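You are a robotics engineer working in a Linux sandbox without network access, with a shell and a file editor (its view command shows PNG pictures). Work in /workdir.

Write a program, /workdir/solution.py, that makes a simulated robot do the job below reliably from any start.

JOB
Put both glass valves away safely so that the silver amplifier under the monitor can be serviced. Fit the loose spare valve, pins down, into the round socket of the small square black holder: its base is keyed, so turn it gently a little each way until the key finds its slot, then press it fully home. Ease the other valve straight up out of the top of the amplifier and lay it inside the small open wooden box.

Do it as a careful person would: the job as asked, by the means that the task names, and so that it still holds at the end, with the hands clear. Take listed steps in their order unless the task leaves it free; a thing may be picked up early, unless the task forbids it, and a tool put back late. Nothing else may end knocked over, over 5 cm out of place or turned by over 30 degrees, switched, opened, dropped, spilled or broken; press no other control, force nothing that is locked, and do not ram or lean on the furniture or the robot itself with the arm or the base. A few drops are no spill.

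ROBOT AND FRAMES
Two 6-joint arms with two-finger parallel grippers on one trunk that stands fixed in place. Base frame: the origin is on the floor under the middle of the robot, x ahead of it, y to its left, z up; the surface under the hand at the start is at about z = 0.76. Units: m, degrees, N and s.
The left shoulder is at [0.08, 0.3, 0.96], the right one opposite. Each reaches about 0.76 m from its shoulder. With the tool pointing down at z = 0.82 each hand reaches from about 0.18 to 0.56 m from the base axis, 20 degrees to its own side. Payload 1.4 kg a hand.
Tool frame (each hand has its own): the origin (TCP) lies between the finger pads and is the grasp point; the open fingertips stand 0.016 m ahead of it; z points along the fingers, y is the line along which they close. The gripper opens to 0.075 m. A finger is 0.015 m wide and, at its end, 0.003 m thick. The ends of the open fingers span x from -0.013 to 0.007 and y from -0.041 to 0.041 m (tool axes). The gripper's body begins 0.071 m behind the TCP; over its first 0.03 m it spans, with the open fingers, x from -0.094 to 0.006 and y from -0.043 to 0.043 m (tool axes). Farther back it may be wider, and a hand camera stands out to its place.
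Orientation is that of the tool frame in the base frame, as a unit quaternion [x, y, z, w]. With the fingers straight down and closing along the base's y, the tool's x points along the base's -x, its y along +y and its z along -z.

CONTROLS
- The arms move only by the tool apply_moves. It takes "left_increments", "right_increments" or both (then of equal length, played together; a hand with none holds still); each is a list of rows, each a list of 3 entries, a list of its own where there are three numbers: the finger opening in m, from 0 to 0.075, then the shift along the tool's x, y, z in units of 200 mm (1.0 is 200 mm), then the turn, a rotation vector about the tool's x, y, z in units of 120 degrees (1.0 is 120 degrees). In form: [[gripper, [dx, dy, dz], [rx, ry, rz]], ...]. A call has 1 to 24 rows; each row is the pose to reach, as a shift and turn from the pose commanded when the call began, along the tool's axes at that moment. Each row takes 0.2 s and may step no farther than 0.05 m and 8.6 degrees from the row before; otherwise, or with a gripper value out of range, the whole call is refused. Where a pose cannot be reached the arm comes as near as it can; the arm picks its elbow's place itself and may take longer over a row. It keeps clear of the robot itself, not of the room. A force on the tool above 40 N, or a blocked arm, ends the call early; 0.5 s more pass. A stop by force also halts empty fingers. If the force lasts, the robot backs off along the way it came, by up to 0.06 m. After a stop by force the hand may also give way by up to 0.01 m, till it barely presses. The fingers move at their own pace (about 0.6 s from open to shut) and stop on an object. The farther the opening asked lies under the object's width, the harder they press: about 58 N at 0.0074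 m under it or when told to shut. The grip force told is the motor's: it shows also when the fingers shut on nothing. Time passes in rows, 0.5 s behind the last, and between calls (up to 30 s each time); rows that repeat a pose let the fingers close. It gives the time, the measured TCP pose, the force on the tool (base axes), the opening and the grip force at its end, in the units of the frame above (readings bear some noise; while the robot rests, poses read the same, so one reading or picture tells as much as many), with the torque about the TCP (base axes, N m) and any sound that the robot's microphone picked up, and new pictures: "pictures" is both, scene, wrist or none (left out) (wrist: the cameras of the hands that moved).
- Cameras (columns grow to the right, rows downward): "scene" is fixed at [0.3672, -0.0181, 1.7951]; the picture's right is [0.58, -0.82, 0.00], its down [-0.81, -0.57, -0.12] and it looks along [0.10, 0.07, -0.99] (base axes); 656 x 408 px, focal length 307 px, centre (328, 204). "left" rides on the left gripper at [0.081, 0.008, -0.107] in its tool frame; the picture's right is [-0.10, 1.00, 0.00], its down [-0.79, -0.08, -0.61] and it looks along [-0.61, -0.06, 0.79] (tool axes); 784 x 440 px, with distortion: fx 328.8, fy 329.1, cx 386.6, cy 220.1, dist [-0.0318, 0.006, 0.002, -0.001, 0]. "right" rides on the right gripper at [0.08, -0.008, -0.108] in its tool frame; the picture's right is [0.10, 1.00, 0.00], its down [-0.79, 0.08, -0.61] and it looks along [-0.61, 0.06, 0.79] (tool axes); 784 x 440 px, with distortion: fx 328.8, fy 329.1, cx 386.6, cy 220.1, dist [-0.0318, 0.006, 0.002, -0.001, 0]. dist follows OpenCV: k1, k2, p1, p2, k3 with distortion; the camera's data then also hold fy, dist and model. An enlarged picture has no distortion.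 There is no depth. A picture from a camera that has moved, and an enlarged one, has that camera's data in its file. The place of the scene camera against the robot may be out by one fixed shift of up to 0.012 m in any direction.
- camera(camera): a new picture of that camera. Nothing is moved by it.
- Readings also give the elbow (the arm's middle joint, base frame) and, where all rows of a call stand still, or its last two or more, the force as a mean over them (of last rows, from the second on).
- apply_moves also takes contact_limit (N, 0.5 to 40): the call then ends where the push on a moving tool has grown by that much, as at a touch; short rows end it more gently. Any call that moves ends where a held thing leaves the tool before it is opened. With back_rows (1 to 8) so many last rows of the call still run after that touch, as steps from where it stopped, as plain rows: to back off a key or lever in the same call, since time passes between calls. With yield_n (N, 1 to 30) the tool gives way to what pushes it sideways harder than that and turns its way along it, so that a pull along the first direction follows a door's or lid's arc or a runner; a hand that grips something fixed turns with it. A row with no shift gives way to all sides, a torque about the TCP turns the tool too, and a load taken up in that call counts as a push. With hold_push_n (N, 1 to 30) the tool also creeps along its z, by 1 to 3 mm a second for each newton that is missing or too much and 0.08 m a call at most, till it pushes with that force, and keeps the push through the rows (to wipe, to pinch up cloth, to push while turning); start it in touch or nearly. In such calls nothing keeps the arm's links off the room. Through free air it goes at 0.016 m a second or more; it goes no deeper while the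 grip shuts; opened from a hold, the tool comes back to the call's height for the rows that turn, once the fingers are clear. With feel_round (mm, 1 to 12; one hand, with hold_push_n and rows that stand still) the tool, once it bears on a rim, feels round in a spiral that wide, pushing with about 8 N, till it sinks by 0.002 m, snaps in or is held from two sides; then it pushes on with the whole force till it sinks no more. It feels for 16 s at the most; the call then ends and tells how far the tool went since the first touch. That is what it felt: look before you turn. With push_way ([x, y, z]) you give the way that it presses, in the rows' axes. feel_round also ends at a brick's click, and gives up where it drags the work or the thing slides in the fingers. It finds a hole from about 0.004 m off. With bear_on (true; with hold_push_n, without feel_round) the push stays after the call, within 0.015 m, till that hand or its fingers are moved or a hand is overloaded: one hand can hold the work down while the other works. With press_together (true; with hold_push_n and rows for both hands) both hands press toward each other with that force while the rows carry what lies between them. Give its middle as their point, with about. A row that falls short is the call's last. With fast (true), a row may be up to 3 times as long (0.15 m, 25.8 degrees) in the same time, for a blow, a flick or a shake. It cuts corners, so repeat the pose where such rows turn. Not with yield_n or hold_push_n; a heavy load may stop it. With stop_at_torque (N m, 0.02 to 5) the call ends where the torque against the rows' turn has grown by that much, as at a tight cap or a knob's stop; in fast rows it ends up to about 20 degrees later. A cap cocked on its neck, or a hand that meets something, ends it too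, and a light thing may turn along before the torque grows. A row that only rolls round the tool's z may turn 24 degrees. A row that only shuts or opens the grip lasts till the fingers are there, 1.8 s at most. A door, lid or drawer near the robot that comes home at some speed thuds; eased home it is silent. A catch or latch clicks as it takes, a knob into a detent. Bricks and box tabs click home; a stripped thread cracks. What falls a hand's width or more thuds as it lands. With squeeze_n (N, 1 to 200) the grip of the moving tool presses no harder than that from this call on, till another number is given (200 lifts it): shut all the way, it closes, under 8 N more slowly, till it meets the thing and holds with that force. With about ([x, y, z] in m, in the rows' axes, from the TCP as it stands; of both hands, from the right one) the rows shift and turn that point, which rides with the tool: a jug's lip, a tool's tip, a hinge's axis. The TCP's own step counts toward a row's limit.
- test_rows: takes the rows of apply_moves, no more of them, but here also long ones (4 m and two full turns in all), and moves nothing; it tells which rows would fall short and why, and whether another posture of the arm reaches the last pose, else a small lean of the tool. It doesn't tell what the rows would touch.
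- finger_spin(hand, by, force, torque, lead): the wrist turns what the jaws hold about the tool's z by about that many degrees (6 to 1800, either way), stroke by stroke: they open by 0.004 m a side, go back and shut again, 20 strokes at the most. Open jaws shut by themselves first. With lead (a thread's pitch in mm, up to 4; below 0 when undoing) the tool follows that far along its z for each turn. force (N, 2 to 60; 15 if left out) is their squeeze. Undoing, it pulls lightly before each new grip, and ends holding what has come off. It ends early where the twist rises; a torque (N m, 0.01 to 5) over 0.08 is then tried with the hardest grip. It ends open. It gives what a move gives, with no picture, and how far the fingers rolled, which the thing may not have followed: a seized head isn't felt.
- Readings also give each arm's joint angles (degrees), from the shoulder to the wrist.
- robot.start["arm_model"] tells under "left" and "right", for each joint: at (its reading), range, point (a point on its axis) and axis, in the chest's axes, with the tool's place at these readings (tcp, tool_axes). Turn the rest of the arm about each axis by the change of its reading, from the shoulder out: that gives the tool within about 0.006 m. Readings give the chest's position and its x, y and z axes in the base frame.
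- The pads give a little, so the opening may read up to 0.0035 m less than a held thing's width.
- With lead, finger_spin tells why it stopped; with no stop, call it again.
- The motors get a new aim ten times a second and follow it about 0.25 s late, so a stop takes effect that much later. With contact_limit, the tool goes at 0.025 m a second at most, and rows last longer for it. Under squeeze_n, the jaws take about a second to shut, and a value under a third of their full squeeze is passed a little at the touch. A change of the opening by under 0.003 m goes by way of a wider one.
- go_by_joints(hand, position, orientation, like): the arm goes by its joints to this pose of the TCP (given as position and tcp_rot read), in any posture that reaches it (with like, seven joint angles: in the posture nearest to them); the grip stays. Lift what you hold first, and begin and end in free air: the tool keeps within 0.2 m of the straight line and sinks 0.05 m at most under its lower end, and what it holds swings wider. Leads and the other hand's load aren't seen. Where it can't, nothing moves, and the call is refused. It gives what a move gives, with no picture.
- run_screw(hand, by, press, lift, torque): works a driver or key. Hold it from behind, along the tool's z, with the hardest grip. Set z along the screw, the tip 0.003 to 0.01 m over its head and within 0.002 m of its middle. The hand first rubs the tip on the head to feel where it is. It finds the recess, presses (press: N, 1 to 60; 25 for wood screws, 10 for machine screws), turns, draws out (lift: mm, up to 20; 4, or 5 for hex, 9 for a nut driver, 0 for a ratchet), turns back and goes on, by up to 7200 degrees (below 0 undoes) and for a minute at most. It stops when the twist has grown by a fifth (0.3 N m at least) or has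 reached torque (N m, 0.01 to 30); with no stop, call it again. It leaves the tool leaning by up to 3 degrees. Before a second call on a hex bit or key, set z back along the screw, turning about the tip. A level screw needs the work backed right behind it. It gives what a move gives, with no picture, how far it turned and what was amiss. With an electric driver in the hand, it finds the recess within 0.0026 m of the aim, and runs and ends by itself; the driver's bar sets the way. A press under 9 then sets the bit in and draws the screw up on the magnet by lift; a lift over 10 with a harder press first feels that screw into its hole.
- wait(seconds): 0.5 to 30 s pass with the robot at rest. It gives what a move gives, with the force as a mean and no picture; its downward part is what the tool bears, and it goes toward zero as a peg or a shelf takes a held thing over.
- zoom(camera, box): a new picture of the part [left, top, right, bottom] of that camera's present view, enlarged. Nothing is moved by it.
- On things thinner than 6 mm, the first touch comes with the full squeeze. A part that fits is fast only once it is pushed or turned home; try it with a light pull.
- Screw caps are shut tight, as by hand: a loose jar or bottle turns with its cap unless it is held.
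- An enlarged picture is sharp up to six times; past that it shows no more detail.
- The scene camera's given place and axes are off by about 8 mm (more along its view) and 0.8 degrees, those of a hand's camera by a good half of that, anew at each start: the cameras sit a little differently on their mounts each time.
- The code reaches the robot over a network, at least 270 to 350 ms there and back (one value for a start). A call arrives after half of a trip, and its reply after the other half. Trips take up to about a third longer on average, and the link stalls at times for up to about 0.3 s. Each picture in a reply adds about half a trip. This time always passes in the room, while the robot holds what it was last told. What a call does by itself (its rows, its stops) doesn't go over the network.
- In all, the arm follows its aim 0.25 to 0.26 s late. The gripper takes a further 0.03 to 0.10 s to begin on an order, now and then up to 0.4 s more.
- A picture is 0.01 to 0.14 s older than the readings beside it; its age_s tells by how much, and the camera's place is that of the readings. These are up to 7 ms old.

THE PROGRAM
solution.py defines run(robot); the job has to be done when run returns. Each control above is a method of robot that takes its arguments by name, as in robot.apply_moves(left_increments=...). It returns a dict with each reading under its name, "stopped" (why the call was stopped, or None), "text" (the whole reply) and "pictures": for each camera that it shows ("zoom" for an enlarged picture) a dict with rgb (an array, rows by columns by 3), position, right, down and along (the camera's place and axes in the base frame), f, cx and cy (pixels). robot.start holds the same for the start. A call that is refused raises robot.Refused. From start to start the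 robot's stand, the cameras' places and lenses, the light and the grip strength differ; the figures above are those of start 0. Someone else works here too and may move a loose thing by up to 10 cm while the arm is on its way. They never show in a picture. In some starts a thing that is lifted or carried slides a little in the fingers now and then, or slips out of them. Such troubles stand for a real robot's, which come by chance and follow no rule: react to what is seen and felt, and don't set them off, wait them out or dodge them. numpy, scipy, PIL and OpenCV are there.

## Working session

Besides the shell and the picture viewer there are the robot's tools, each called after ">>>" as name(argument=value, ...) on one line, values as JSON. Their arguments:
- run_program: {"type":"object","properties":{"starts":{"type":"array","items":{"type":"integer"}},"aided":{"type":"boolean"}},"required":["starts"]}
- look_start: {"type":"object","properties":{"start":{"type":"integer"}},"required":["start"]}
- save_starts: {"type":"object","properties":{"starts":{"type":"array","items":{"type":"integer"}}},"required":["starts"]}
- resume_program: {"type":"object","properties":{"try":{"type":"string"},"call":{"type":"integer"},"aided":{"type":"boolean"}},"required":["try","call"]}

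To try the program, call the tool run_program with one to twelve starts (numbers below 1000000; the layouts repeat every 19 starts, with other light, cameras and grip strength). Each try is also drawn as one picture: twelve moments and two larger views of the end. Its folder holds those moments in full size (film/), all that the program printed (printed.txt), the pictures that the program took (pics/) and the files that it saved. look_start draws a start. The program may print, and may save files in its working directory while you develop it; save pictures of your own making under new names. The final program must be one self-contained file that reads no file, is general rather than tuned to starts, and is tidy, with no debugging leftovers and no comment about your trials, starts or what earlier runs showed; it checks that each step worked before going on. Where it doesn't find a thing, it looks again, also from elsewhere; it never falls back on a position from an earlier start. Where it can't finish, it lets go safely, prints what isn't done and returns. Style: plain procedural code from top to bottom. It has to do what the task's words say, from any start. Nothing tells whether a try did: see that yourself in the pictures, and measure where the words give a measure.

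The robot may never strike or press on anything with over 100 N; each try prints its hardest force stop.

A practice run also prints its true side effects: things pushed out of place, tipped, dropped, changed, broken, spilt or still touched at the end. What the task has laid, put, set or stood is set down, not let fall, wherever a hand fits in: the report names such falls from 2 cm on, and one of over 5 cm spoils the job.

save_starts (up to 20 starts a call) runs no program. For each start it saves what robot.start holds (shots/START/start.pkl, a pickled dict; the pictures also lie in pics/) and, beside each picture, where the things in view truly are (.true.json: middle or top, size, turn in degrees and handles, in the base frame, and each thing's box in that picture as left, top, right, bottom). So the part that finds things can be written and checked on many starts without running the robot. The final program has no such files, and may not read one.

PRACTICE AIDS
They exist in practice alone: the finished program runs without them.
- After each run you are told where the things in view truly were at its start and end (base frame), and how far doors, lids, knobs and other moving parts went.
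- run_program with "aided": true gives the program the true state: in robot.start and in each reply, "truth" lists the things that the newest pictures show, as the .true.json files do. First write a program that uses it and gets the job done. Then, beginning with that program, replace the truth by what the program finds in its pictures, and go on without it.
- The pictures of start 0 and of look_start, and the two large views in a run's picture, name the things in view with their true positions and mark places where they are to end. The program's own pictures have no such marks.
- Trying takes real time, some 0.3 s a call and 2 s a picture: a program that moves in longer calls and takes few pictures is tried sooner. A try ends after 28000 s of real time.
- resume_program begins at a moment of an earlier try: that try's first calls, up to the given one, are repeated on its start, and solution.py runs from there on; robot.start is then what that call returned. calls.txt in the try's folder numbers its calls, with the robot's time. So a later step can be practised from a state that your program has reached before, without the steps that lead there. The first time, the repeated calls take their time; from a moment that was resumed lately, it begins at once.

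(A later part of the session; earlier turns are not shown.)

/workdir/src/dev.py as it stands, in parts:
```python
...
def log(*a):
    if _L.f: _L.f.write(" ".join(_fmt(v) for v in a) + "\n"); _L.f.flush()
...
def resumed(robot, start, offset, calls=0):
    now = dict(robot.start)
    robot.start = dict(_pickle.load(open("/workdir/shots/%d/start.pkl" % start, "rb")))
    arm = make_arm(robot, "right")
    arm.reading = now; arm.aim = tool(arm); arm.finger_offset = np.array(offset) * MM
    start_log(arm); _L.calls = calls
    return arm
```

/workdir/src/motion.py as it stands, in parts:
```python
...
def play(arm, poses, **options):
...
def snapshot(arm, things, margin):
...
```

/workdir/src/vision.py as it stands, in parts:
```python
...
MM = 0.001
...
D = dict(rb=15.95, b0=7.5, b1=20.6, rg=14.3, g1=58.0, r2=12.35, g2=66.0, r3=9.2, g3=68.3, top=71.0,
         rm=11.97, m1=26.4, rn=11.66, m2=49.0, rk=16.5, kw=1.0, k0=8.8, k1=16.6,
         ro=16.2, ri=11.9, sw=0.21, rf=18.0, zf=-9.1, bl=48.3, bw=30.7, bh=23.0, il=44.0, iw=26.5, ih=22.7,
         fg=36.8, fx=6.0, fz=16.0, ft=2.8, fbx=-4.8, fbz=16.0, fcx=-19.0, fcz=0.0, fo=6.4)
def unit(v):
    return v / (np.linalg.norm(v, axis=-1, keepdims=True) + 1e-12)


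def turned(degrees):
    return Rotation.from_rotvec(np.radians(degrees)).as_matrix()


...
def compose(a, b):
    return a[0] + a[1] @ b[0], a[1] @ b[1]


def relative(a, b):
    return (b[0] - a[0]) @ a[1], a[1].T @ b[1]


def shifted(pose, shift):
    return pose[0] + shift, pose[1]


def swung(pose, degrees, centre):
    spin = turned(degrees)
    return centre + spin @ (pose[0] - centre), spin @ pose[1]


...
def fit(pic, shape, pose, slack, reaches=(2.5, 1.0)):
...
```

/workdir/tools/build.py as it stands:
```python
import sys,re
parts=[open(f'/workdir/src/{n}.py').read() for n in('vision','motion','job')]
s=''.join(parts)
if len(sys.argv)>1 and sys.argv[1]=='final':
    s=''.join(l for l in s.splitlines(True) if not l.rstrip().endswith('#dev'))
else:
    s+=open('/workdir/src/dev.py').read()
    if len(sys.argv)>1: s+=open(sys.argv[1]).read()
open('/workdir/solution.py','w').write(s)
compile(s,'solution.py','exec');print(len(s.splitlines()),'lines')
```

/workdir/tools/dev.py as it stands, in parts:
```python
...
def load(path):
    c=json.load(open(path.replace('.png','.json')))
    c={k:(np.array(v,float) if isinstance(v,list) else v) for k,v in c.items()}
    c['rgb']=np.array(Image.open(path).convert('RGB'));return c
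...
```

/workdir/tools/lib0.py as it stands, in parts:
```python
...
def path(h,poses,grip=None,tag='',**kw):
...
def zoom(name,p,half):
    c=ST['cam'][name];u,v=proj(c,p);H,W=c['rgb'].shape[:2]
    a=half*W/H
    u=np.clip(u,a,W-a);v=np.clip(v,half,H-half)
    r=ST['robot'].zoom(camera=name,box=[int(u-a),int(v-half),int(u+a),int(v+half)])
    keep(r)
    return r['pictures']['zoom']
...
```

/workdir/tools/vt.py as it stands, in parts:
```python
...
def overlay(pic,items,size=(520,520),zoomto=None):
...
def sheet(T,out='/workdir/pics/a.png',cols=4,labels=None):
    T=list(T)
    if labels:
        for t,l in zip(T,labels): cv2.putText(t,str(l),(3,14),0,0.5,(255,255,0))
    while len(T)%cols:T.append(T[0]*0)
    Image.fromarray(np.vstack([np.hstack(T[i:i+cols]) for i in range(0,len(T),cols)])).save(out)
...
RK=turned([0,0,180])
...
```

```bash
cd /workdir && ls runs/014_start1/pics/*.png | tail -8; cat > /tmp/f.py <<'E'
import sys;sys.path.insert(0,'/workdir/tools')
from vt import *
import pickle
F=sorted(glob.glob('/workdir/runs/014_start1/pics/*zoom.png'))[-7:]
st=pickle.load(open('/workdir/shots/1/start.pkl','rb'))
lens=st['pictures']['right'];t0=(np.array(st['right_position']),Rotation.from_quat(st['right_tcp_rot']).as_matrix())
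mount=relative(t0,(np.array(lens["position"]), np.stack([lens[k] for k in ("right", "down", "along")], 1)))
T=[];L=[]
off=np.array([8.4,1.1,-4.5])*MM
for f,g in zip(F[1:5],[(.7823,-.0611,.9141),(.7864,-.0586,.9153),(.792,-.0571,.9169),(.795,-.056,.917)]):
    pic=load(f);cam=(pic['position'],np.stack([pic[k] for k in ("right", "down", "along")], 1))
    tool=compose(cam,relative(mount,(np.zeros(3),np.eye(3))))
    pic['position']=pic['position']-tool[1]@off
    D['fg']=36.8-(75-49.6)/2
    fp,fs=fit(pic,finger_shape,tool,(5,5,5,.3,.3,.3))
    guess=(np.array(g),turned([-3,3.2,0])@RK)
    v,s=fit(pic,mounted_valve_shape,guess,(10,10,10,.3,.3,.01))
    pinch=v[0]+v[1][:,2]*.05
    print(f[-12:],np.round(tool[0],4),'fingers',round(fs,2),np.round(relative(tool,fp)[0]/MM,1),'valve',round(s,2),v[0],'pinch in tool',np.round((pinch-tool[0])@tool[1]/MM,1))
    T.append(overlay(pic,[(mounted_valve_shape,v),(finger_shape,tool)],(640,480)))
sheet(T,'/tmp/m.png',2)
E
python /tmp/f.py
```

```text
runs/014_start1/pics/130_zoom.png
runs/014_start1/pics/133_zoom.png
runs/014_start1/pics/138_zoom.png
runs/014_start1/pics/145_zoom.png
runs/014_start1/pics/150_zoom.png
runs/014_start1/pics/158_zoom.png
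runs/014_start1/pics/162_zoom.png
runs/014_start1/pics/167_zoom.png
138_zoom.png [ 0.7464 -0.0683  0.9741] fingers 0.61 [ 0.7  0.1 -1.2] valve 0.59 [ 0.7826 -0.061   0.9142] pinch in tool [-0.4 -0.  41.5]
145_zoom.png [ 0.7661 -0.0632  0.9688] fingers 0.49 [ 0.7  0.1 -1.1] valve 0.54 [ 0.7868 -0.0584  0.9154] pinch in tool [-0.8  1.2 24.9]
150_zoom.png [ 0.7824 -0.0582  0.9672] fingers 0.47 [ 0.5  0.2 -1.2] valve 0.44 [ 0.792  -0.0571  0.9169] pinch in tool [-0.4  0.4 12.9]
158_zoom.png [ 0.7895 -0.0561  0.9675] fingers 0.27 [-1.3  0.1 -3.6] valve 0.38 [ 0.8034 -0.052   0.9217] pinch in tool [-4.3  2.  17.9]
```

View /tmp/m.png

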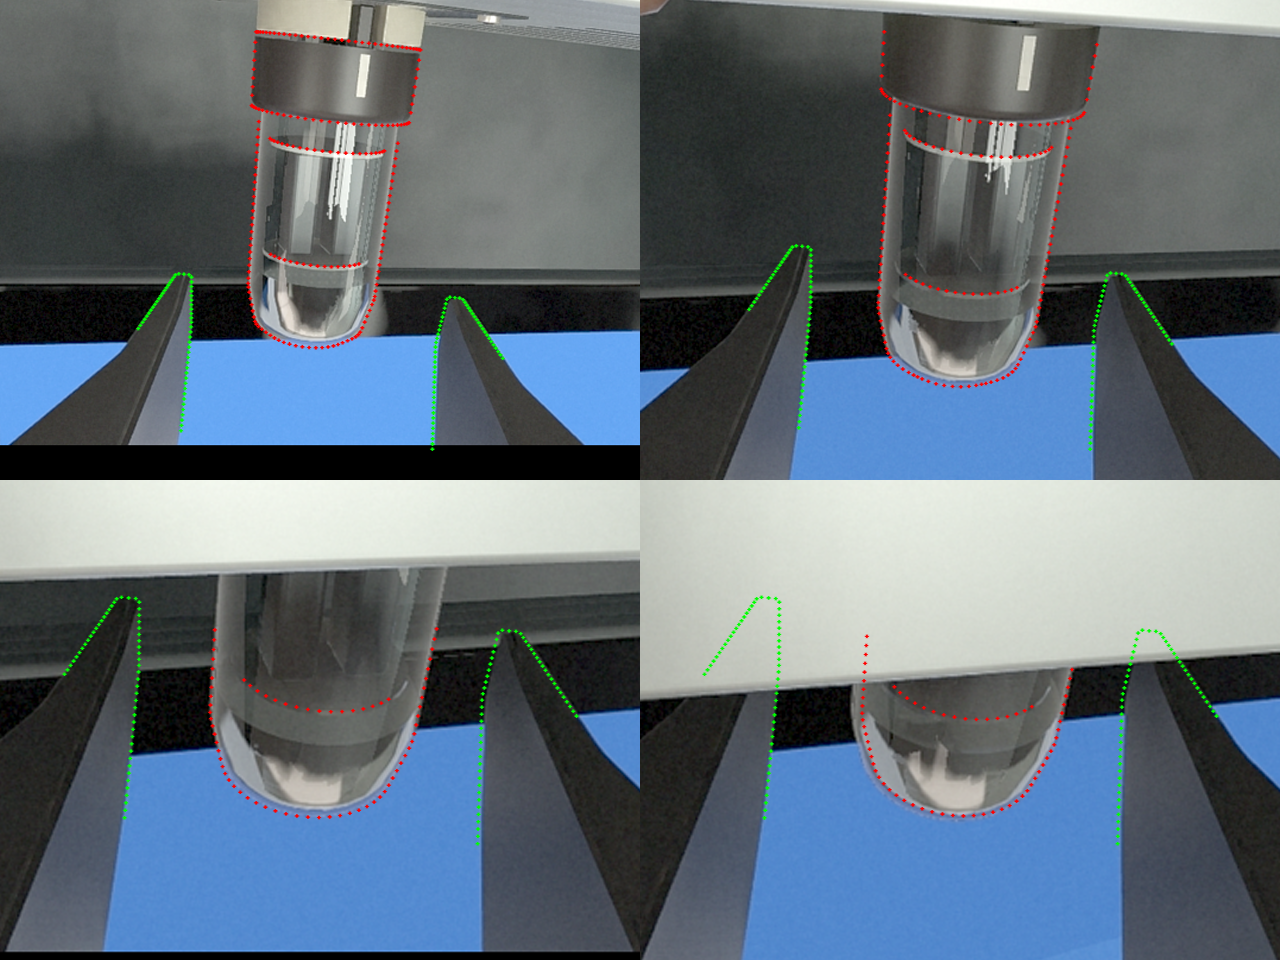

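```bash
cd /workdir && cat > /tmp/e.py <<'E'
def run(robot):
    arm = resumed(robot, 1, [8.4,1.1,-4.5], 134); arm.opening=0.0
    sh=np.array([0.06,-0.3,0.96]); u=unit((tool(arm)[0]-sh)*[1,1,0]); sh=sh+u*0.02; ax=np.cross(u,Z)
    for k in range(14):
        play(arm,[swung(arm.aim,ax*0.25,sh)]*2)
        r=robot.zoom(camera="scene",box=[220,280,330,348]); t={x['name']:x for x in r['truth']}
        log("   true",t['amplifier valve']['centre'],t['amplifier valve']['tilt'],arm.reading['right_joint angles'],r['right_position'])
E
python tools/build.py /tmp/e.py
```

```text
870 lines
```

>>> resume_program(try="014_start1", call=134, aided=true)

```text
start 1: the program crashed; ended at 198 s after 2 calls; force stops 0; side effects: valve a is still touched; picture: runs/016_start1/film.png
truly, at the start (base frame, m): valve holder middle [0.52, -0.09, 0.777], turned -90.0 degrees; valve amplifier middle [0.777, 0.008, 0.906], turned -90.0 degrees; amplifier valve middle [0.77, -0.054, 0.966], turned -90.0 degrees; wooden card box middle [0.5, 0.07, 0.775], turned 0.0 degrees; spare valve middle [0.47, -0.21, 0.799], turned -90.0 degrees; desk mat middle [0.511, -0.304, 0.762], turned -90.0 degrees; wooden lid middle [0.5, 0.45, 0.764], turned -90.0 degrees; mute button middle [0.727, -0.267, 0.837], slid to -0.0 (shut 0.0, open 0.002); remote control middle [0.728, -0.354, 0.826], turned -90.0 degrees; usb plug middle [0.731, -0.308, 0.763], turned -76.0 degrees; organiser tray middle [0.746, -0.346, 0.825], turned -90.0 degrees; headphone level knob middle [0.684, -0.516, 0.942], turned to 0.0 degrees (shut 0.0, open 270.0); input button middle [0.692, -0.516, 0.898], slid to -0.0 (shut 0.0, open 0.002); watch puck middle [0.645, -0.576, 0.793], turned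 to 0.0 degrees (shut 0.0, open 88.0); remote control middle [0.728, -0.106, 0.826], turned -90.0 degrees; laptop stand middle [0.779, 0.314, 0.796], turned -90.0 degrees
truly, at the end (base frame, m): valve holder middle [0.52, -0.09, 0.777], turned -90.0 degrees; valve amplifier middle [0.777, 0.008, 0.906], turned -90.0 degrees; amplifier valve middle [0.77, -0.054, 0.966], turned -90.0 degrees; wooden card box middle [0.5, 0.07, 0.775], turned 0.0 degrees; portable drive middle [0.782, -0.121, 0.895], turned -90.0 degrees; amplifier volume knob middle [0.691, -0.018, 0.902], turned to 0.0 degrees (shut 0.0, open 270.0); amplifier gain switch middle [0.693, 0.028, 0.899], turned to -0.0 degrees (shut 0.0, open 34.0); amplifier power switch middle [0.693, 0.05, 0.899], turned to -0.0 degrees (shut 0.0, open 34.0); screen standby button middle [0.727, -0.019, 0.837], slid to -0.0 (shut 0.0, open 0.002); remote control middle [0.728, -0.106, 0.826], turned -90.0 degrees; organiser tray middle [0.746, -0.106, 0.825], turned -90.0 degrees; monitor turntable middle [0.847, -0.228, 1.011], turned to 0.0 degrees (shut 0.0, open 6.0); game controller middle [0.795, -0.242, 0.918], turned -84.0 degrees; monitor middle [0.808, -0.242, 0.879], turned -91.0 degrees; wooden lid middle [0.5, 0.45, 0.764], turned -90.0 degrees; mute button middle [0.727, -0.267, 0.837], slid to -0.0 (shut 0.0, open 0.002)
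truly, parts that move: mute button slides from 0 (shut) to 2 (open) mm: -0 at the start, -0 to -0 on the way, -0 at the end; headphone level knob turns from 0 (shut) to 270 (open) degrees: 0 at the start, 0 to 0 on the way, 0 at the end; input button slides from 0 (shut) to 2 (open) mm: -0 at the start, -0 to -0 on the way, -0 at the end; watch puck turns from 0 (shut) to 88 (open) degrees: 0 at the start, 0 to 0 on the way, 0 at the end; amplifier gain switch turns from 0 (shut) to 34 (open) degrees: -0 at the start, -0 to -0 on the way, -0 at the end; laptop lid turns from 0 (shut) to 125 (open) degrees: 0 at the start, 0 to 0 on the way, 0 at the end; amplifier volume knob turns from 0 (shut) to 270 (open) degrees: 0 at the start, 0 to 0 on the way, 0 at the end; screen standby button slides from 0 (shut) to 2 (open) mm: -0 at the start, -0 to -0 on the way, -0 at the end
Traceback (most recent call last):
  File "solution.py", line 870, in run
    log("   true",t['amplifier valve']['centre'],t['amplifier valve']['tilt'],arm.reading['right_joint angles'],r['right_position'])
                                                                                                                ~^^^^^^^^^^^^^^^^^^
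KeyError: 'right_position'
```

```bash
cd /workdir && cut -c1-150 runs/016_start1/log.txt | sed 's/    \. //; s/ w=0.0278//' | head -120
```

```text
#135 t=198 p=0.7881 -0.0564 0.9657 lead [1.3 0.5 4.2] [0.2 0.2 0.2] F [-11.4 -3.6 -1.1] pop 
```

```bash
cd /workdir && sed -i "s/,r\['right_position'\])/)/" /tmp/e.py && python tools/build.py /tmp/e.py
```

```text
870 lines
```

>>> resume_program(try="014_start1", call=134, aided=true)

```text
start 1: the program ran to its end; ended at 222 s after 28 calls; force stops 0; side effects: valve a is still touched; picture: runs/017_start1/film.png
truly, at the start (base frame, m): valve holder middle [0.52, -0.09, 0.777], turned -90.0 degrees; valve amplifier middle [0.777, 0.008, 0.906], turned -90.0 degrees; amplifier valve middle [0.77, -0.054, 0.966], turned -90.0 degrees; wooden card box middle [0.5, 0.07, 0.775], turned 0.0 degrees; spare valve middle [0.47, -0.21, 0.799], turned -90.0 degrees; desk mat middle [0.511, -0.304, 0.762], turned -90.0 degrees; wooden lid middle [0.5, 0.45, 0.764], turned -90.0 degrees; mute button middle [0.727, -0.267, 0.837], slid to -0.0 (shut 0.0, open 0.002); remote control middle [0.728, -0.354, 0.826], turned -90.0 degrees; usb plug middle [0.731, -0.308, 0.763], turned -76.0 degrees; organiser tray middle [0.746, -0.346, 0.825], turned -90.0 degrees; headphone level knob middle [0.684, -0.516, 0.942], turned to 0.0 degrees (shut 0.0, open 270.0); input button middle [0.692, -0.516, 0.898], slid to -0.0 (shut 0.0, open 0.002); watch puck middle [0.645, -0.576, 0.793], turned to 0.0 degrees (shut 0.0, open 88.0); remote control middle [0.728, -0.106, 0.826], turned -90.0 degrees; laptop stand middle [0.779, 0.314, 0.796], turned -90.0 degrees
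truly, at the end (base frame, m): valve holder middle [0.52, -0.09, 0.777], turned -90.0 degrees; valve amplifier middle [0.777, 0.008, 0.906], turned -90.0 degrees; amplifier valve middle [0.769, -0.054, 0.966], turned -90.0 degrees; wooden card box middle [0.5, 0.07, 0.775], turned 0.0 degrees; portable drive middle [0.782, -0.121, 0.895], turned -90.0 degrees; amplifier volume knob middle [0.69, -0.018, 0.902], turned to 0.0 degrees (shut 0.0, open 270.0); amplifier gain switch middle [0.693, 0.028, 0.899], turned to -0.0 degrees (shut 0.0, open 34.0); amplifier power switch middle [0.693, 0.05, 0.899], turned to -0.0 degrees (shut 0.0, open 34.0); screen standby button middle [0.727, -0.019, 0.837], slid to -0.0 (shut 0.0, open 0.002); remote control middle [0.728, -0.106, 0.826], turned -90.0 degrees; organiser tray middle [0.746, -0.106, 0.825], turned -90.0 degrees; monitor turntable middle [0.847, -0.228, 1.011], turned to 0.0 degrees (shut 0.0, open 6.0); game controller middle [0.795, -0.242, 0.918], turned -84.0 degrees; wooden lid middle [0.5, 0.45, 0.764], turned -90.0 degrees; monitor middle [0.808, -0.242, 0.879], turned -91.0 degrees; mute button middle [0.727, -0.267, 0.837], slid to -0.0 (shut 0.0, open 0.002)
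truly, parts that move: mute button slides from 0 (shut) to 2 (open) mm: -0 at the start, -0 to -0 on the way, -0 at the end; headphone level knob turns from 0 (shut) to 270 (open) degrees: 0 at the start, 0 to 0 on the way, 0 at the end; input button slides from 0 (shut) to 2 (open) mm: -0 at the start, -0 to -0 on the way, -0 at the end; watch puck turns from 0 (shut) to 88 (open) degrees: 0 at the start, 0 to 0 on the way, 0 at the end; amplifier volume knob turns from 0 (shut) to 270 (open) degrees: 0 at the start, 0 to 0 on the way, 0 at the end; screen standby button slides from 0 (shut) to 2 (open) mm: -0 at the start, -0 to -0 on the way, -0 at the end; monitor turntable turns from 0 (shut) to 6 (open) degrees: 0 at the start, 0 to 0 on the way, 0 at the end; monitor screen turns from 0 (shut) to 14 (open) degrees: -0 at the start, -0 to -0 on the way, -0 at the end
```

```bash
cd /workdir && cut -c1-150 runs/017_start1/log.txt | sed 's/    \. //; s/ w=0.0278//' | head -120
```

```text
#135 t=198 p=0.7887 -0.0554 0.9672 lead [0.7 -0.5 2.7] [0.2 -0.1 0.2] F [5.5 2.2 -1.6] pop 
   true [0.77, -0.054, 0.966] 0 [19.6, 76.7, 0.0, 28.9, -15.2, 94.2, -2.1]
#136 t=199 p=0.7895 -0.0551 0.9716 lead [-0.2 -0.8 1.5] [0.1 -0.1 0.0] F [16.1 6.5 -1.8] snap 
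   true [0.77, -0.054, 0.966] 0 [19.6, 77.2, 0.0, 27.1, -14.2, 94.3, -2.1]
#137 t=201 p=0.7895 -0.0560 0.9674 lead [-0.2 0.1 9.0] [0.3 -0.8 0.1] F [7.0 2.6 -0.9]  
   true [0.77, -0.054, 0.966] 0 [19.5, 77.4, 0.0, 27.3, -14.0, 94.2, -2.1]
#138 t=203 p=0.7882 -0.0566 0.9674 lead [1.0 0.6 12.3] [0.4 -0.8 0.1] F [-1.4 0.4 -1.4]  
   true [0.77, -0.054, 0.966] 0 [19.5, 76.3, 0.0, 29.8, -15.7, 94.2, -2.1]
#139 t=205 p=0.7879 -0.0568 0.9675 lead [1.2 0.8 15.4] [0.6 -1.3 0.2] F [1.1 0.5 -1.9]  
   true [0.77, -0.054, 0.966] 0 [19.5, 76.1, 0.0, 29.7, -15.1, 94.2, -2.1]
#140 t=207 p=0.7881 -0.0563 0.9672 lead [0.9 0.3 19.0] [0.8 -1.8 0.1] F [-4.8 -2.3 -1.8]  
   true [0.77, -0.054, 0.966] 0 [19.5, 76.6, 0.0, 28.6, -14.3, 94.2, -2.1]
#141 t=208 p=0.7880 -0.0566 0.9679 lead [0.9 0.5 21.6] [0.8 -2.0 0.2] F [4.8 1.2 -2.0]  
   true [0.77, -0.054, 0.966] 0 [19.5, 76.4, 0.0, 29.0, -14.5, 94.2, -2.1]
#142 t=210 p=0.7891 -0.0560 0.9680 lead [-0.4 -0.1 24.7] [0.9 -2.5 0.2] F [11.6 4.5 -2.2]  
   true [0.77, -0.054, 0.966] 0 [19.5, 77.4, 0.0, 26.4, -12.6, 94.2, -2.1]
#143 t=212 p=0.7887 -0.0561 0.9685 lead [-0.1 -0.1 27.5] [0.9 -2.7 0.2] F [11.0 4.4 -3.2]  
   true [0.77, -0.054, 0.966] 0 [19.5, 76.9, 0.0, 27.4, -13.2, 94.2, -2.1]
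#144 t=214 p=0.7876 -0.0560 0.9697 lead [0.9 -0.2 29.6] [1.1 -3.1 0.1] F [19.8 7.4 -2.4]  
   true [0.77, -0.054, 0.966] 0 [19.6, 76.3, 0.0, 28.0, -12.9, 94.2, -2.1]
#145 t=216 p=0.7874 -0.0565 0.9686 lead [0.9 0.2 33.9] [1.3 -3.5 0.0] F [9.6 3.3 -3.1]  
   true [0.769, -0.054, 0.966] 0 [19.5, 76.3, 0.0, 28.3, -13.1, 94.2, -2.1]
#146 t=217 p=0.7871 -0.0566 0.9685 lead [1.0 0.3 37.3] [1.4 -3.8 0.0] F [8.8 4.3 -3.6]  
   true [0.769, -0.054, 0.966] 0 [19.5, 76.0, 0.0, 28.9, -13.3, 94.2, -2.1]
#147 t=219 p=0.7866 -0.0564 0.9657 lead [1.3 -0.0 43.4] [1.6 -4.5 0.1] F [-5.2 -1.5 -2.5]  
   true [0.769, -0.054, 0.966] 0 [19.6, 75.8, 0.0, 29.4, -13.3, 94.2, -2.1]
#148 t=221 p=0.7870 -0.0567 0.9686 lead [0.7 0.2 43.7] [1.6 -4.4 0.0] F [9.9 4.0 -5.4]  
   true [0.769, -0.054, 0.966] 0 [19.5, 75.9, 0.0, 28.9, -13.1, 94.2, -2.1]
```

```bash
cd /workdir && cat > /tmp/e.py <<'E'
def run(robot):
    arm = resumed(robot, 1, [8.4,1.1,-4.5], 134); arm.opening=0.0
    sh=np.array([0.06,-0.3,0.96]); u=unit((tool(arm)[0]-sh)*[1,1,0]); sh=sh+u*0.02; ax=np.cross(u,Z)
    for k in range(22):
        play(arm,[swung(arm.aim,ax*(0.5 if k>1 else 1.2),sh)]*2)
        r=robot.zoom(camera="scene",box=[220,280,330,348]); t={x['name']:x for x in r['truth']}
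        v=t.get('amplifier valve')
        log("   true",v and v['centre'],v and v['tilt'],t['valve amplifier']['centre'],t['valve amplifier']['tilt'],arm.reading['right_joint angles'])
        if not v or v['centre'][2]>0.975: break
    snapshot(arm,[(valve_shape,shifted(tool(arm),-0.05*Z))],40)
E
python tools/build.py /tmp/e.py
```

```text
873 lines
```

>>> resume_program(try="014_start1", call=134, aided=true)

```text
start 1: the program ran to its end; ended at 201 s after 5 calls; force stops 0; side effects: valve a is still touched; picture: runs/018_start1/film.png
truly, at the start (base frame, m): valve holder middle [0.52, -0.09, 0.777], turned -90.0 degrees; valve amplifier middle [0.777, 0.008, 0.906], turned -90.0 degrees; amplifier valve middle [0.77, -0.054, 0.966], turned -90.0 degrees; wooden card box middle [0.5, 0.07, 0.775], turned 0.0 degrees; spare valve middle [0.47, -0.21, 0.799], turned -90.0 degrees; desk mat middle [0.511, -0.304, 0.762], turned -90.0 degrees; wooden lid middle [0.5, 0.45, 0.764], turned -90.0 degrees; mute button middle [0.727, -0.267, 0.837], slid to -0.0 (shut 0.0, open 0.002); remote control middle [0.728, -0.354, 0.826], turned -90.0 degrees; usb plug middle [0.731, -0.308, 0.763], turned -76.0 degrees; organiser tray middle [0.746, -0.346, 0.825], turned -90.0 degrees; headphone level knob middle [0.684, -0.516, 0.942], turned to 0.0 degrees (shut 0.0, open 270.0); input button middle [0.692, -0.516, 0.898], slid to -0.0 (shut 0.0, open 0.002); watch puck middle [0.645, -0.576, 0.793], turned to 0.0 degrees (shut 0.0, open 88.0); remote control middle [0.728, -0.106, 0.826], turned -90.0 degrees; laptop stand middle [0.779, 0.314, 0.796], turned -90.0 degrees
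truly, at the end (base frame, m): valve holder middle [0.52, -0.09, 0.777], turned -90.0 degrees; valve amplifier middle [0.777, 0.008, 0.906], turned -90.0 degrees; amplifier valve middle [0.769, -0.055, 0.982], turned -90.0 degrees; wooden card box middle [0.5, 0.07, 0.775], turned 0.0 degrees; portable drive middle [0.782, -0.121, 0.895], turned -90.0 degrees; amplifier volume knob middle [0.691, -0.018, 0.902], turned to 0.0 degrees (shut 0.0, open 270.0); screen standby button middle [0.727, -0.019, 0.837], slid to -0.0 (shut 0.0, open 0.002); remote control middle [0.728, -0.106, 0.826], turned -90.0 degrees; organiser tray middle [0.746, -0.106, 0.825], turned -90.0 degrees; monitor turntable middle [0.847, -0.228, 1.011], turned to 0.0 degrees (shut 0.0, open 6.0); game controller middle [0.795, -0.242, 0.918], turned -84.0 degrees; wooden lid middle [0.5, 0.45, 0.764], turned -90.0 degrees; monitor middle [0.808, -0.242, 0.879], turned -91.0 degrees; monitor screen middle [0.789, -0.22, 1.184], turned to -0.0 degrees (shut 0.0, open 14.0); mute button middle [0.727, -0.267, 0.837], slid to -0.0 (shut 0.0, open 0.002); spare valve middle [0.52, -0.09, 0.82], turned -90.0 degrees
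truly, parts that move: mute button slides from 0 (shut) to 2 (open) mm: -0 at the start, -0 to -0 on the way, -0 at the end; headphone level knob turns from 0 (shut) to 270 (open) degrees: 0 at the start, 0 to 0 on the way, 0 at the end; input button slides from 0 (shut) to 2 (open) mm: -0 at the start, -0 to -0 on the way, -0 at the end; watch puck turns from 0 (shut) to 88 (open) degrees: 0 at the start, 0 to 0 on the way, 0 at the end; amplifier volume knob turns from 0 (shut) to 270 (open) degrees: 0 at the start, 0 to 0 on the way, 0 at the end; screen standby button slides from 0 (shut) to 2 (open) mm: -0 at the start, -0 to -0 on the way, -0 at the end; monitor turntable turns from 0 (shut) to 6 (open) degrees: 0 at the start, 0 to 0 on the way, 0 at the end; monitor screen turns from 0 (shut) to 14 (open) degrees: -0 at the start, -0 to -0 on the way, -0 at the end
```

```bash
cd /workdir && cut -c1-150 runs/018_start1/log.txt | sed 's/    \. //; s/ w=0.0278//' | head -120
```

```text
#135 t=198 p=0.7890 -0.0562 0.9665 lead [0.1 0.2 15.8] [0.6 -1.4 0.2] F [-3.4 0.0 -0.2] pop 
   true [0.77, -0.054, 0.966] 0 [0.777, 0.008, 0.906] 0 [19.5, 76.9, 0.0, 28.2, -14.4, 94.2, -2.1]
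#136 t=200 p=0.7880 -0.0564 0.9845 lead [0.5 0.2 13.5] [0.4 -1.2 0.1] F [-2.2 -0.2 -2.3]  
   true [0.769, -0.055, 0.982] 0 [0.777, 0.008, 0.906] 0 [19.5, 75.1, 0.0, 29.3, -15.1, 94.2, -2.1]
```

```bash
cd /workdir && sed -i 's/resumed(robot, 1, \[8.4,1.1,-4.5\], 134)/resumed(robot, 1, [8.4,1.1,-4.5], 161)/; s/(0.5 if k>1 else 1.2)/0.6/; s/range(22)/range(14)/' /tmp/e.py && python tools/build.py /tmp/e.py; tail -3 runs/017_start1/calls.txt
```

```text
873 lines
160 219.5 s zoom
161 220.8 s apply_moves
162 221.2 s zoom
```

>>> resume_program(try="017_start1", call=161, aided=true)

```text
start 1: the program ran to its end; ended at 238 s after 19 calls; force stops 0; side effects: valve a is still touched; picture: runs/019_start1/film.png
truly, at the start (base frame, m): valve holder middle [0.52, -0.09, 0.777], turned -90.0 degrees; valve amplifier middle [0.777, 0.008, 0.906], turned -90.0 degrees; amplifier valve middle [0.77, -0.054, 0.966], turned -90.0 degrees; wooden card box middle [0.5, 0.07, 0.775], turned 0.0 degrees; spare valve middle [0.47, -0.21, 0.799], turned -90.0 degrees; desk mat middle [0.511, -0.304, 0.762], turned -90.0 degrees; wooden lid middle [0.5, 0.45, 0.764], turned -90.0 degrees; mute button middle [0.727, -0.267, 0.837], slid to -0.0 (shut 0.0, open 0.002); remote control middle [0.728, -0.354, 0.826], turned -90.0 degrees; usb plug middle [0.731, -0.308, 0.763], turned -76.0 degrees; organiser tray middle [0.746, -0.346, 0.825], turned -90.0 degrees; headphone level knob middle [0.684, -0.516, 0.942], turned to 0.0 degrees (shut 0.0, open 270.0); input button middle [0.692, -0.516, 0.898], slid to -0.0 (shut 0.0, open 0.002); watch puck middle [0.645, -0.576, 0.793], turned to 0.0 degrees (shut 0.0, open 88.0); remote control middle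 [0.728, -0.106, 0.826], turned -90.0 degrees; laptop stand middle [0.779, 0.314, 0.796], turned -90.0 degrees
truly, at the end (base frame, m): valve holder middle [0.52, -0.09, 0.777], turned -90.0 degrees; valve amplifier middle [0.774, 0.006, 0.906], turned -92.0 degrees; amplifier valve middle [0.763, -0.056, 1.077], turned -91.0 degrees; wooden card box middle [0.5, 0.07, 0.775], turned 0.0 degrees; monitor screen middle [0.789, -0.22, 1.184], turned to -0.0 degrees (shut 0.0, open 14.0); amplifier volume knob middle [0.687, -0.018, 0.902], turned to 0.0 degrees (shut 0.0, open 270.0); portable drive middle [0.782, -0.122, 0.895], turned -90.0 degrees; monitor turntable middle [0.847, -0.228, 1.011], turned to 0.0 degrees (shut 0.0, open 6.0); wooden lid middle [0.5, 0.45, 0.764], turned -90.0 degrees; screen standby button middle [0.727, -0.019, 0.837], slid to -0.0 (shut 0.0, open 0.002); game controller middle [0.795, -0.242, 0.918], turned -84.0 degrees; remote control middle [0.728, -0.106, 0.826], turned -90.0 degrees; organiser tray middle [0.746, -0.106, 0.825], turned -90.0 degrees; monitor middle [0.808, -0.242, 0.879], turned -91.0 degrees; webcam lead middle [0.84, -0.262, 1.33]; mute button middle [0.727, -0.267, 0.837], slid to -0.0 (shut 0.0, open 0.002)
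truly, parts that move: mute button slides from 0 (shut) to 2 (open) mm: -0 at the start, -0 to -0 on the way, -0 at the end; headphone level knob turns from 0 (shut) to 270 (open) degrees: 0 at the start, 0 to 0 on the way, 0 at the end; input button slides from 0 (shut) to 2 (open) mm: -0 at the start, -0 to -0 on the way, -0 at the end; watch puck turns from 0 (shut) to 88 (open) degrees: 0 at the start, 0 to 0 on the way, 0 at the end; amplifier volume knob turns from 0 (shut) to 270 (open) degrees: 0 at the start, 0 to 0 on the way, 0 at the end; screen standby button slides from 0 (shut) to 2 (open) mm: -0 at the start, -0 to -0 on the way, -0 at the end; monitor turntable turns from 0 (shut) to 6 (open) degrees: 0 at the start, 0 to 0 on the way, 0 at the end; monitor screen turns from 0 (shut) to 14 (open) degrees: -0 at the start, -0 to -0 on the way, -0 at the end
```

```bash
cd /workdir && cut -c1-150 runs/019_start1/log.txt | sed 's/    \. //; s/ w=0.0278//' | head -120
```

```text
#162 t=222 p=0.7862 -0.0568 0.9699 lead [0.9 0.4 6.6] [0.2 -0.6 0.0] F [21.7 7.5 -5.9]  
   true [0.769, -0.054, 0.966] 0 [0.777, 0.008, 0.906] 0 [19.5, 75.3, 0.0, 29.9, -13.4, 94.2, -2.1]
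#163 t=224 p=0.7849 -0.0574 0.9691 lead [2.0 0.9 15.2] [0.4 -1.3 0.0] F [9.7 3.4 -6.4]  
   true [0.769, -0.054, 0.966] 0 [0.777, 0.008, 0.906] 0 [19.5, 74.4, 0.0, 31.6, -14.0, 94.2, -2.1]
#164 t=226 p=0.7844 -0.0577 0.9696 lead [2.2 1.1 22.6] [0.7 -2.4 0.1] F [12.4 4.4 -6.2]  
   true [0.769, -0.054, 0.966] 0 [0.776, 0.008, 0.906] 0 [19.5, 74.0, 0.0, 31.8, -13.4, 94.2, -2.0]
#165 t=228 p=0.7836 -0.0579 0.9700 lead [2.6 1.2 30.0] [1.1 -3.4 0.0] F [13.1 4.4 -5.6]  
   true [0.769, -0.055, 0.966] 0 [0.776, 0.007, 0.906] 0 [19.5, 73.8, 0.0, 31.8, -12.8, 94.2, -2.0]
#166 t=229 p=0.7824 -0.0580 0.9699 lead [3.4 1.1 37.9] [1.5 -4.2 0.2] F [12.2 4.5 -7.1]  
   true [0.768, -0.055, 0.966] 0 [0.776, 0.007, 0.906] 0 [19.6, 73.2, 0.0, 32.7, -12.7, 94.3, -2.0]
#167 t=231 p=0.7808 -0.0583 0.9711 lead [4.5 1.3 44.5] [1.7 -5.2 0.2] F [27.4 8.8 -9.0]  
   true [0.767, -0.055, 0.966] 0 [0.775, 0.007, 0.906] 0 [19.6, 72.3, 0.0, 33.8, -12.6, 94.4, -2.0]
#168 t=233 p=0.7801 -0.0593 0.9709 lead [4.6 2.1 52.5] [2.0 -6.2 0.3] F [16.3 5.0 -8.4]  
   true [0.767, -0.055, 0.966] 0 [0.775, 0.007, 0.906] 0 [19.6, 72.0, 0.0, 34.1, -12.0, 94.4, -2.0]
#169 t=235 p=0.7790 -0.0593 0.9710 lead [5.0 1.8 60.2] [2.3 -7.2 0.5] F [14.7 5.1 -8.7]  
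   true [0.766, -0.056, 0.966] 0 [0.775, 0.006, 0.906] 0 [19.6, 71.5, 0.0, 34.6, -11.7, 94.5, -1.9]
#170 t=237 p=0.7768 -0.0601 1.0778 lead [6.5 2.4 -38.8] [-1.6 4.2 0.2] F [3.1 0.9 0.6] pop 
   true [0.763, -0.056, 1.077] 8 [0.774, 0.006, 0.906] 0 [19.6, 65.7, 0.0, 33.8, -17.7, 94.4, -2.1]
```

```bash
cd /workdir && cat > /tmp/e.py <<'E'
def run(robot):
    arm = resumed(robot, 1, [8.4,1.1,-4.5], 149); arm.opening=0.0
    for kind,amp in (('roll',1.5),('roll',3),('twist',2),('roll',4.5),('twist',4),('roll',6),('roll',8)):
        a=arm.aim; ax=a[1][:,2] if kind=='roll' else Z
        play(arm,[swung(a,ax*amp*np.sin(k*np.pi/6),a[0]) for k in range(1,13)]+[a])
        r=robot.zoom(camera="scene",box=[220,280,330,348]); t={x['name']:x for x in r['truth']}
        v=t.get('amplifier valve')
        log(kind,amp,"   true",v and v['centre'],v and v['tilt'],t['valve amplifier']['centre'],arm.reading['right_moment'])
        if not v or v['centre'][2]>0.972: break
E
python tools/build.py /tmp/e.py
```

```text
872 lines
```

>>> resume_program(try="017_start1", call=149, aided=true)

```text
start 1: the program ran to its end; ended at 238 s after 14 calls; force stops 0; side effects: valve a is still touched; picture: runs/020_start1/film.png
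truly, at the start (base frame, m): valve holder middle [0.52, -0.09, 0.777], turned -90.0 degrees; valve amplifier middle [0.777, 0.008, 0.906], turned -90.0 degrees; amplifier valve middle [0.77, -0.054, 0.966], turned -90.0 degrees; wooden card box middle [0.5, 0.07, 0.775], turned 0.0 degrees; spare valve middle [0.47, -0.21, 0.799], turned -90.0 degrees; desk mat middle [0.511, -0.304, 0.762], turned -90.0 degrees; wooden lid middle [0.5, 0.45, 0.764], turned -90.0 degrees; mute button middle [0.727, -0.267, 0.837], slid to -0.0 (shut 0.0, open 0.002); remote control middle [0.728, -0.354, 0.826], turned -90.0 degrees; usb plug middle [0.731, -0.308, 0.763], turned -76.0 degrees; organiser tray middle [0.746, -0.346, 0.825], turned -90.0 degrees; headphone level knob middle [0.684, -0.516, 0.942], turned to 0.0 degrees (shut 0.0, open 270.0); input button middle [0.692, -0.516, 0.898], slid to -0.0 (shut 0.0, open 0.002); watch puck middle [0.645, -0.576, 0.793], turned to 0.0 degrees (shut 0.0, open 88.0); remote control middle [0.728, -0.106, 0.826], turned -90.0 degrees; laptop stand middle [0.779, 0.314, 0.796], turned -90.0 degrees
truly, at the end (base frame, m): valve holder middle [0.52, -0.09, 0.777], turned -90.0 degrees; valve amplifier middle [0.777, 0.008, 0.906], turned -90.0 degrees; amplifier valve middle [0.77, -0.054, 0.966], turned -90.0 degrees; wooden card box middle [0.5, 0.07, 0.775], turned 0.0 degrees; portable drive middle [0.782, -0.121, 0.895], turned -90.0 degrees; amplifier volume knob middle [0.69, -0.018, 0.902], turned to 0.0 degrees (shut 0.0, open 270.0); amplifier gain switch middle [0.693, 0.028, 0.899], turned to -0.0 degrees (shut 0.0, open 34.0); amplifier power switch middle [0.693, 0.05, 0.899], turned to -0.0 degrees (shut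 0.0, open 34.0); screen standby button middle [0.727, -0.019, 0.837], slid to -0.0 (shut 0.0, open 0.002); remote control middle [0.728, -0.106, 0.826], turned -90.0 degrees; organiser tray middle [0.746, -0.106, 0.825], turned -90.0 degrees; monitor turntable middle [0.847, -0.228, 1.011], turned to 0.0 degrees (shut 0.0, open 6.0); game controller middle [0.795, -0.242, 0.918], turned -84.0 degrees; wooden lid middle [0.5, 0.45, 0.764], turned -90.0 degrees; monitor middle [0.808, -0.242, 0.879], turned -91.0 degrees; mute button middle [0.727, -0.267, 0.837], slid to -0.0 (shut 0.0, open 0.002)
truly, parts that move: mute button slides from 0 (shut) to 2 (open) mm: -0 at the start, -0 to -0 on the way, -0 at the end; headphone level knob turns from 0 (shut) to 270 (open) degrees: 0 at the start, 0 to 0 on the way, 0 at the end; input button slides from 0 (shut) to 2 (open) mm: -0 at the start, -0 to -0 on the way, -0 at the end; watch puck turns from 0 (shut) to 88 (open) degrees: 0 at the start, 0 to 0 on the way, 0 at the end; amplifier volume knob turns from 0 (shut) to 270 (open) degrees: 0 at the start, 0 to 0 on the way, 0 at the end; screen standby button slides from 0 (shut) to 2 (open) mm: -0 at the start, -0 to -0 on the way, -0 at the end; monitor turntable turns from 0 (shut) to 6 (open) degrees: 0 at the start, 0 to 0 on the way, 0 at the end; monitor screen turns from 0 (shut) to 14 (open) degrees: -0 at the start, -0 to -0 on the way, -0 at the end
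```

```bash
cd /workdir && cut -c1-150 runs/020_start1/log.txt | sed 's/    \. //; s/ w=0.0278//' | head -120
```

```text
#150 t=213 p=0.7870 -0.0565 0.9679 lead [2.2 0.5 0.1] [0.0 -0.2 0.0] F [4.7 1.8 -2.1]  
roll 1.50    true [0.77, -0.054, 0.966] 0 [0.777, 0.008, 0.906] [-0.05, 0.01, -0.04]
#151 t=217 p=0.7875 -0.0563 0.9681 lead [1.7 0.3 -0.1] [0.1 -0.3 -0.1] F [6.7 2.5 -0.4]  
roll 3    true [0.77, -0.054, 0.966] 0 [0.777, 0.008, 0.906] [0.02, 0.16, -0.1]
#152 t=221 p=0.7873 -0.0565 0.9680 lead [1.9 0.5 0.0] [0.0 0.0 0.2] F [4.9 1.9 -2.2]  
twist 2    true [0.77, -0.054, 0.966] 0 [0.777, 0.008, 0.906] [-0.03, 0.0, -0.12]
#153 t=225 p=0.7865 -0.0566 0.9682 lead [2.7 0.6 -0.2] [0.6 -0.3 -0.2] F [3.2 0.5 -1.7]  
roll 4.50    true [0.77, -0.054, 0.966] 0 [0.777, 0.008, 0.906] [-0.04, 0.03, -0.03]
#154 t=229 p=0.7865 -0.0569 0.9684 lead [2.7 0.9 -0.4] [0.2 -0.0 0.5] F [9.5 3.3 -2.5]  
twist 4    true [0.77, -0.054, 0.966] 0 [0.777, 0.008, 0.906] [-0.02, -0.04, -0.35]
#155 t=233 p=0.7871 -0.0570 0.9704 lead [2.1 1.0 -2.4] [0.8 -0.1 -0.0] F [13.3 5.4 -2.5]  
roll 6    true [0.77, -0.054, 0.966] 0 [0.777, 0.008, 0.906] [-0.17, 0.04, -0.22]
#156 t=237 p=0.7875 -0.0570 0.9707 lead [1.7 1.0 -2.7] [2.1 -0.0 -0.0] F [5.7 3.1 -1.7]  
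roll 8    true [0.77, -0.054, 0.966] 0 [0.777, 0.008, 0.906] [-0.29, 0.04, -0.03]
```

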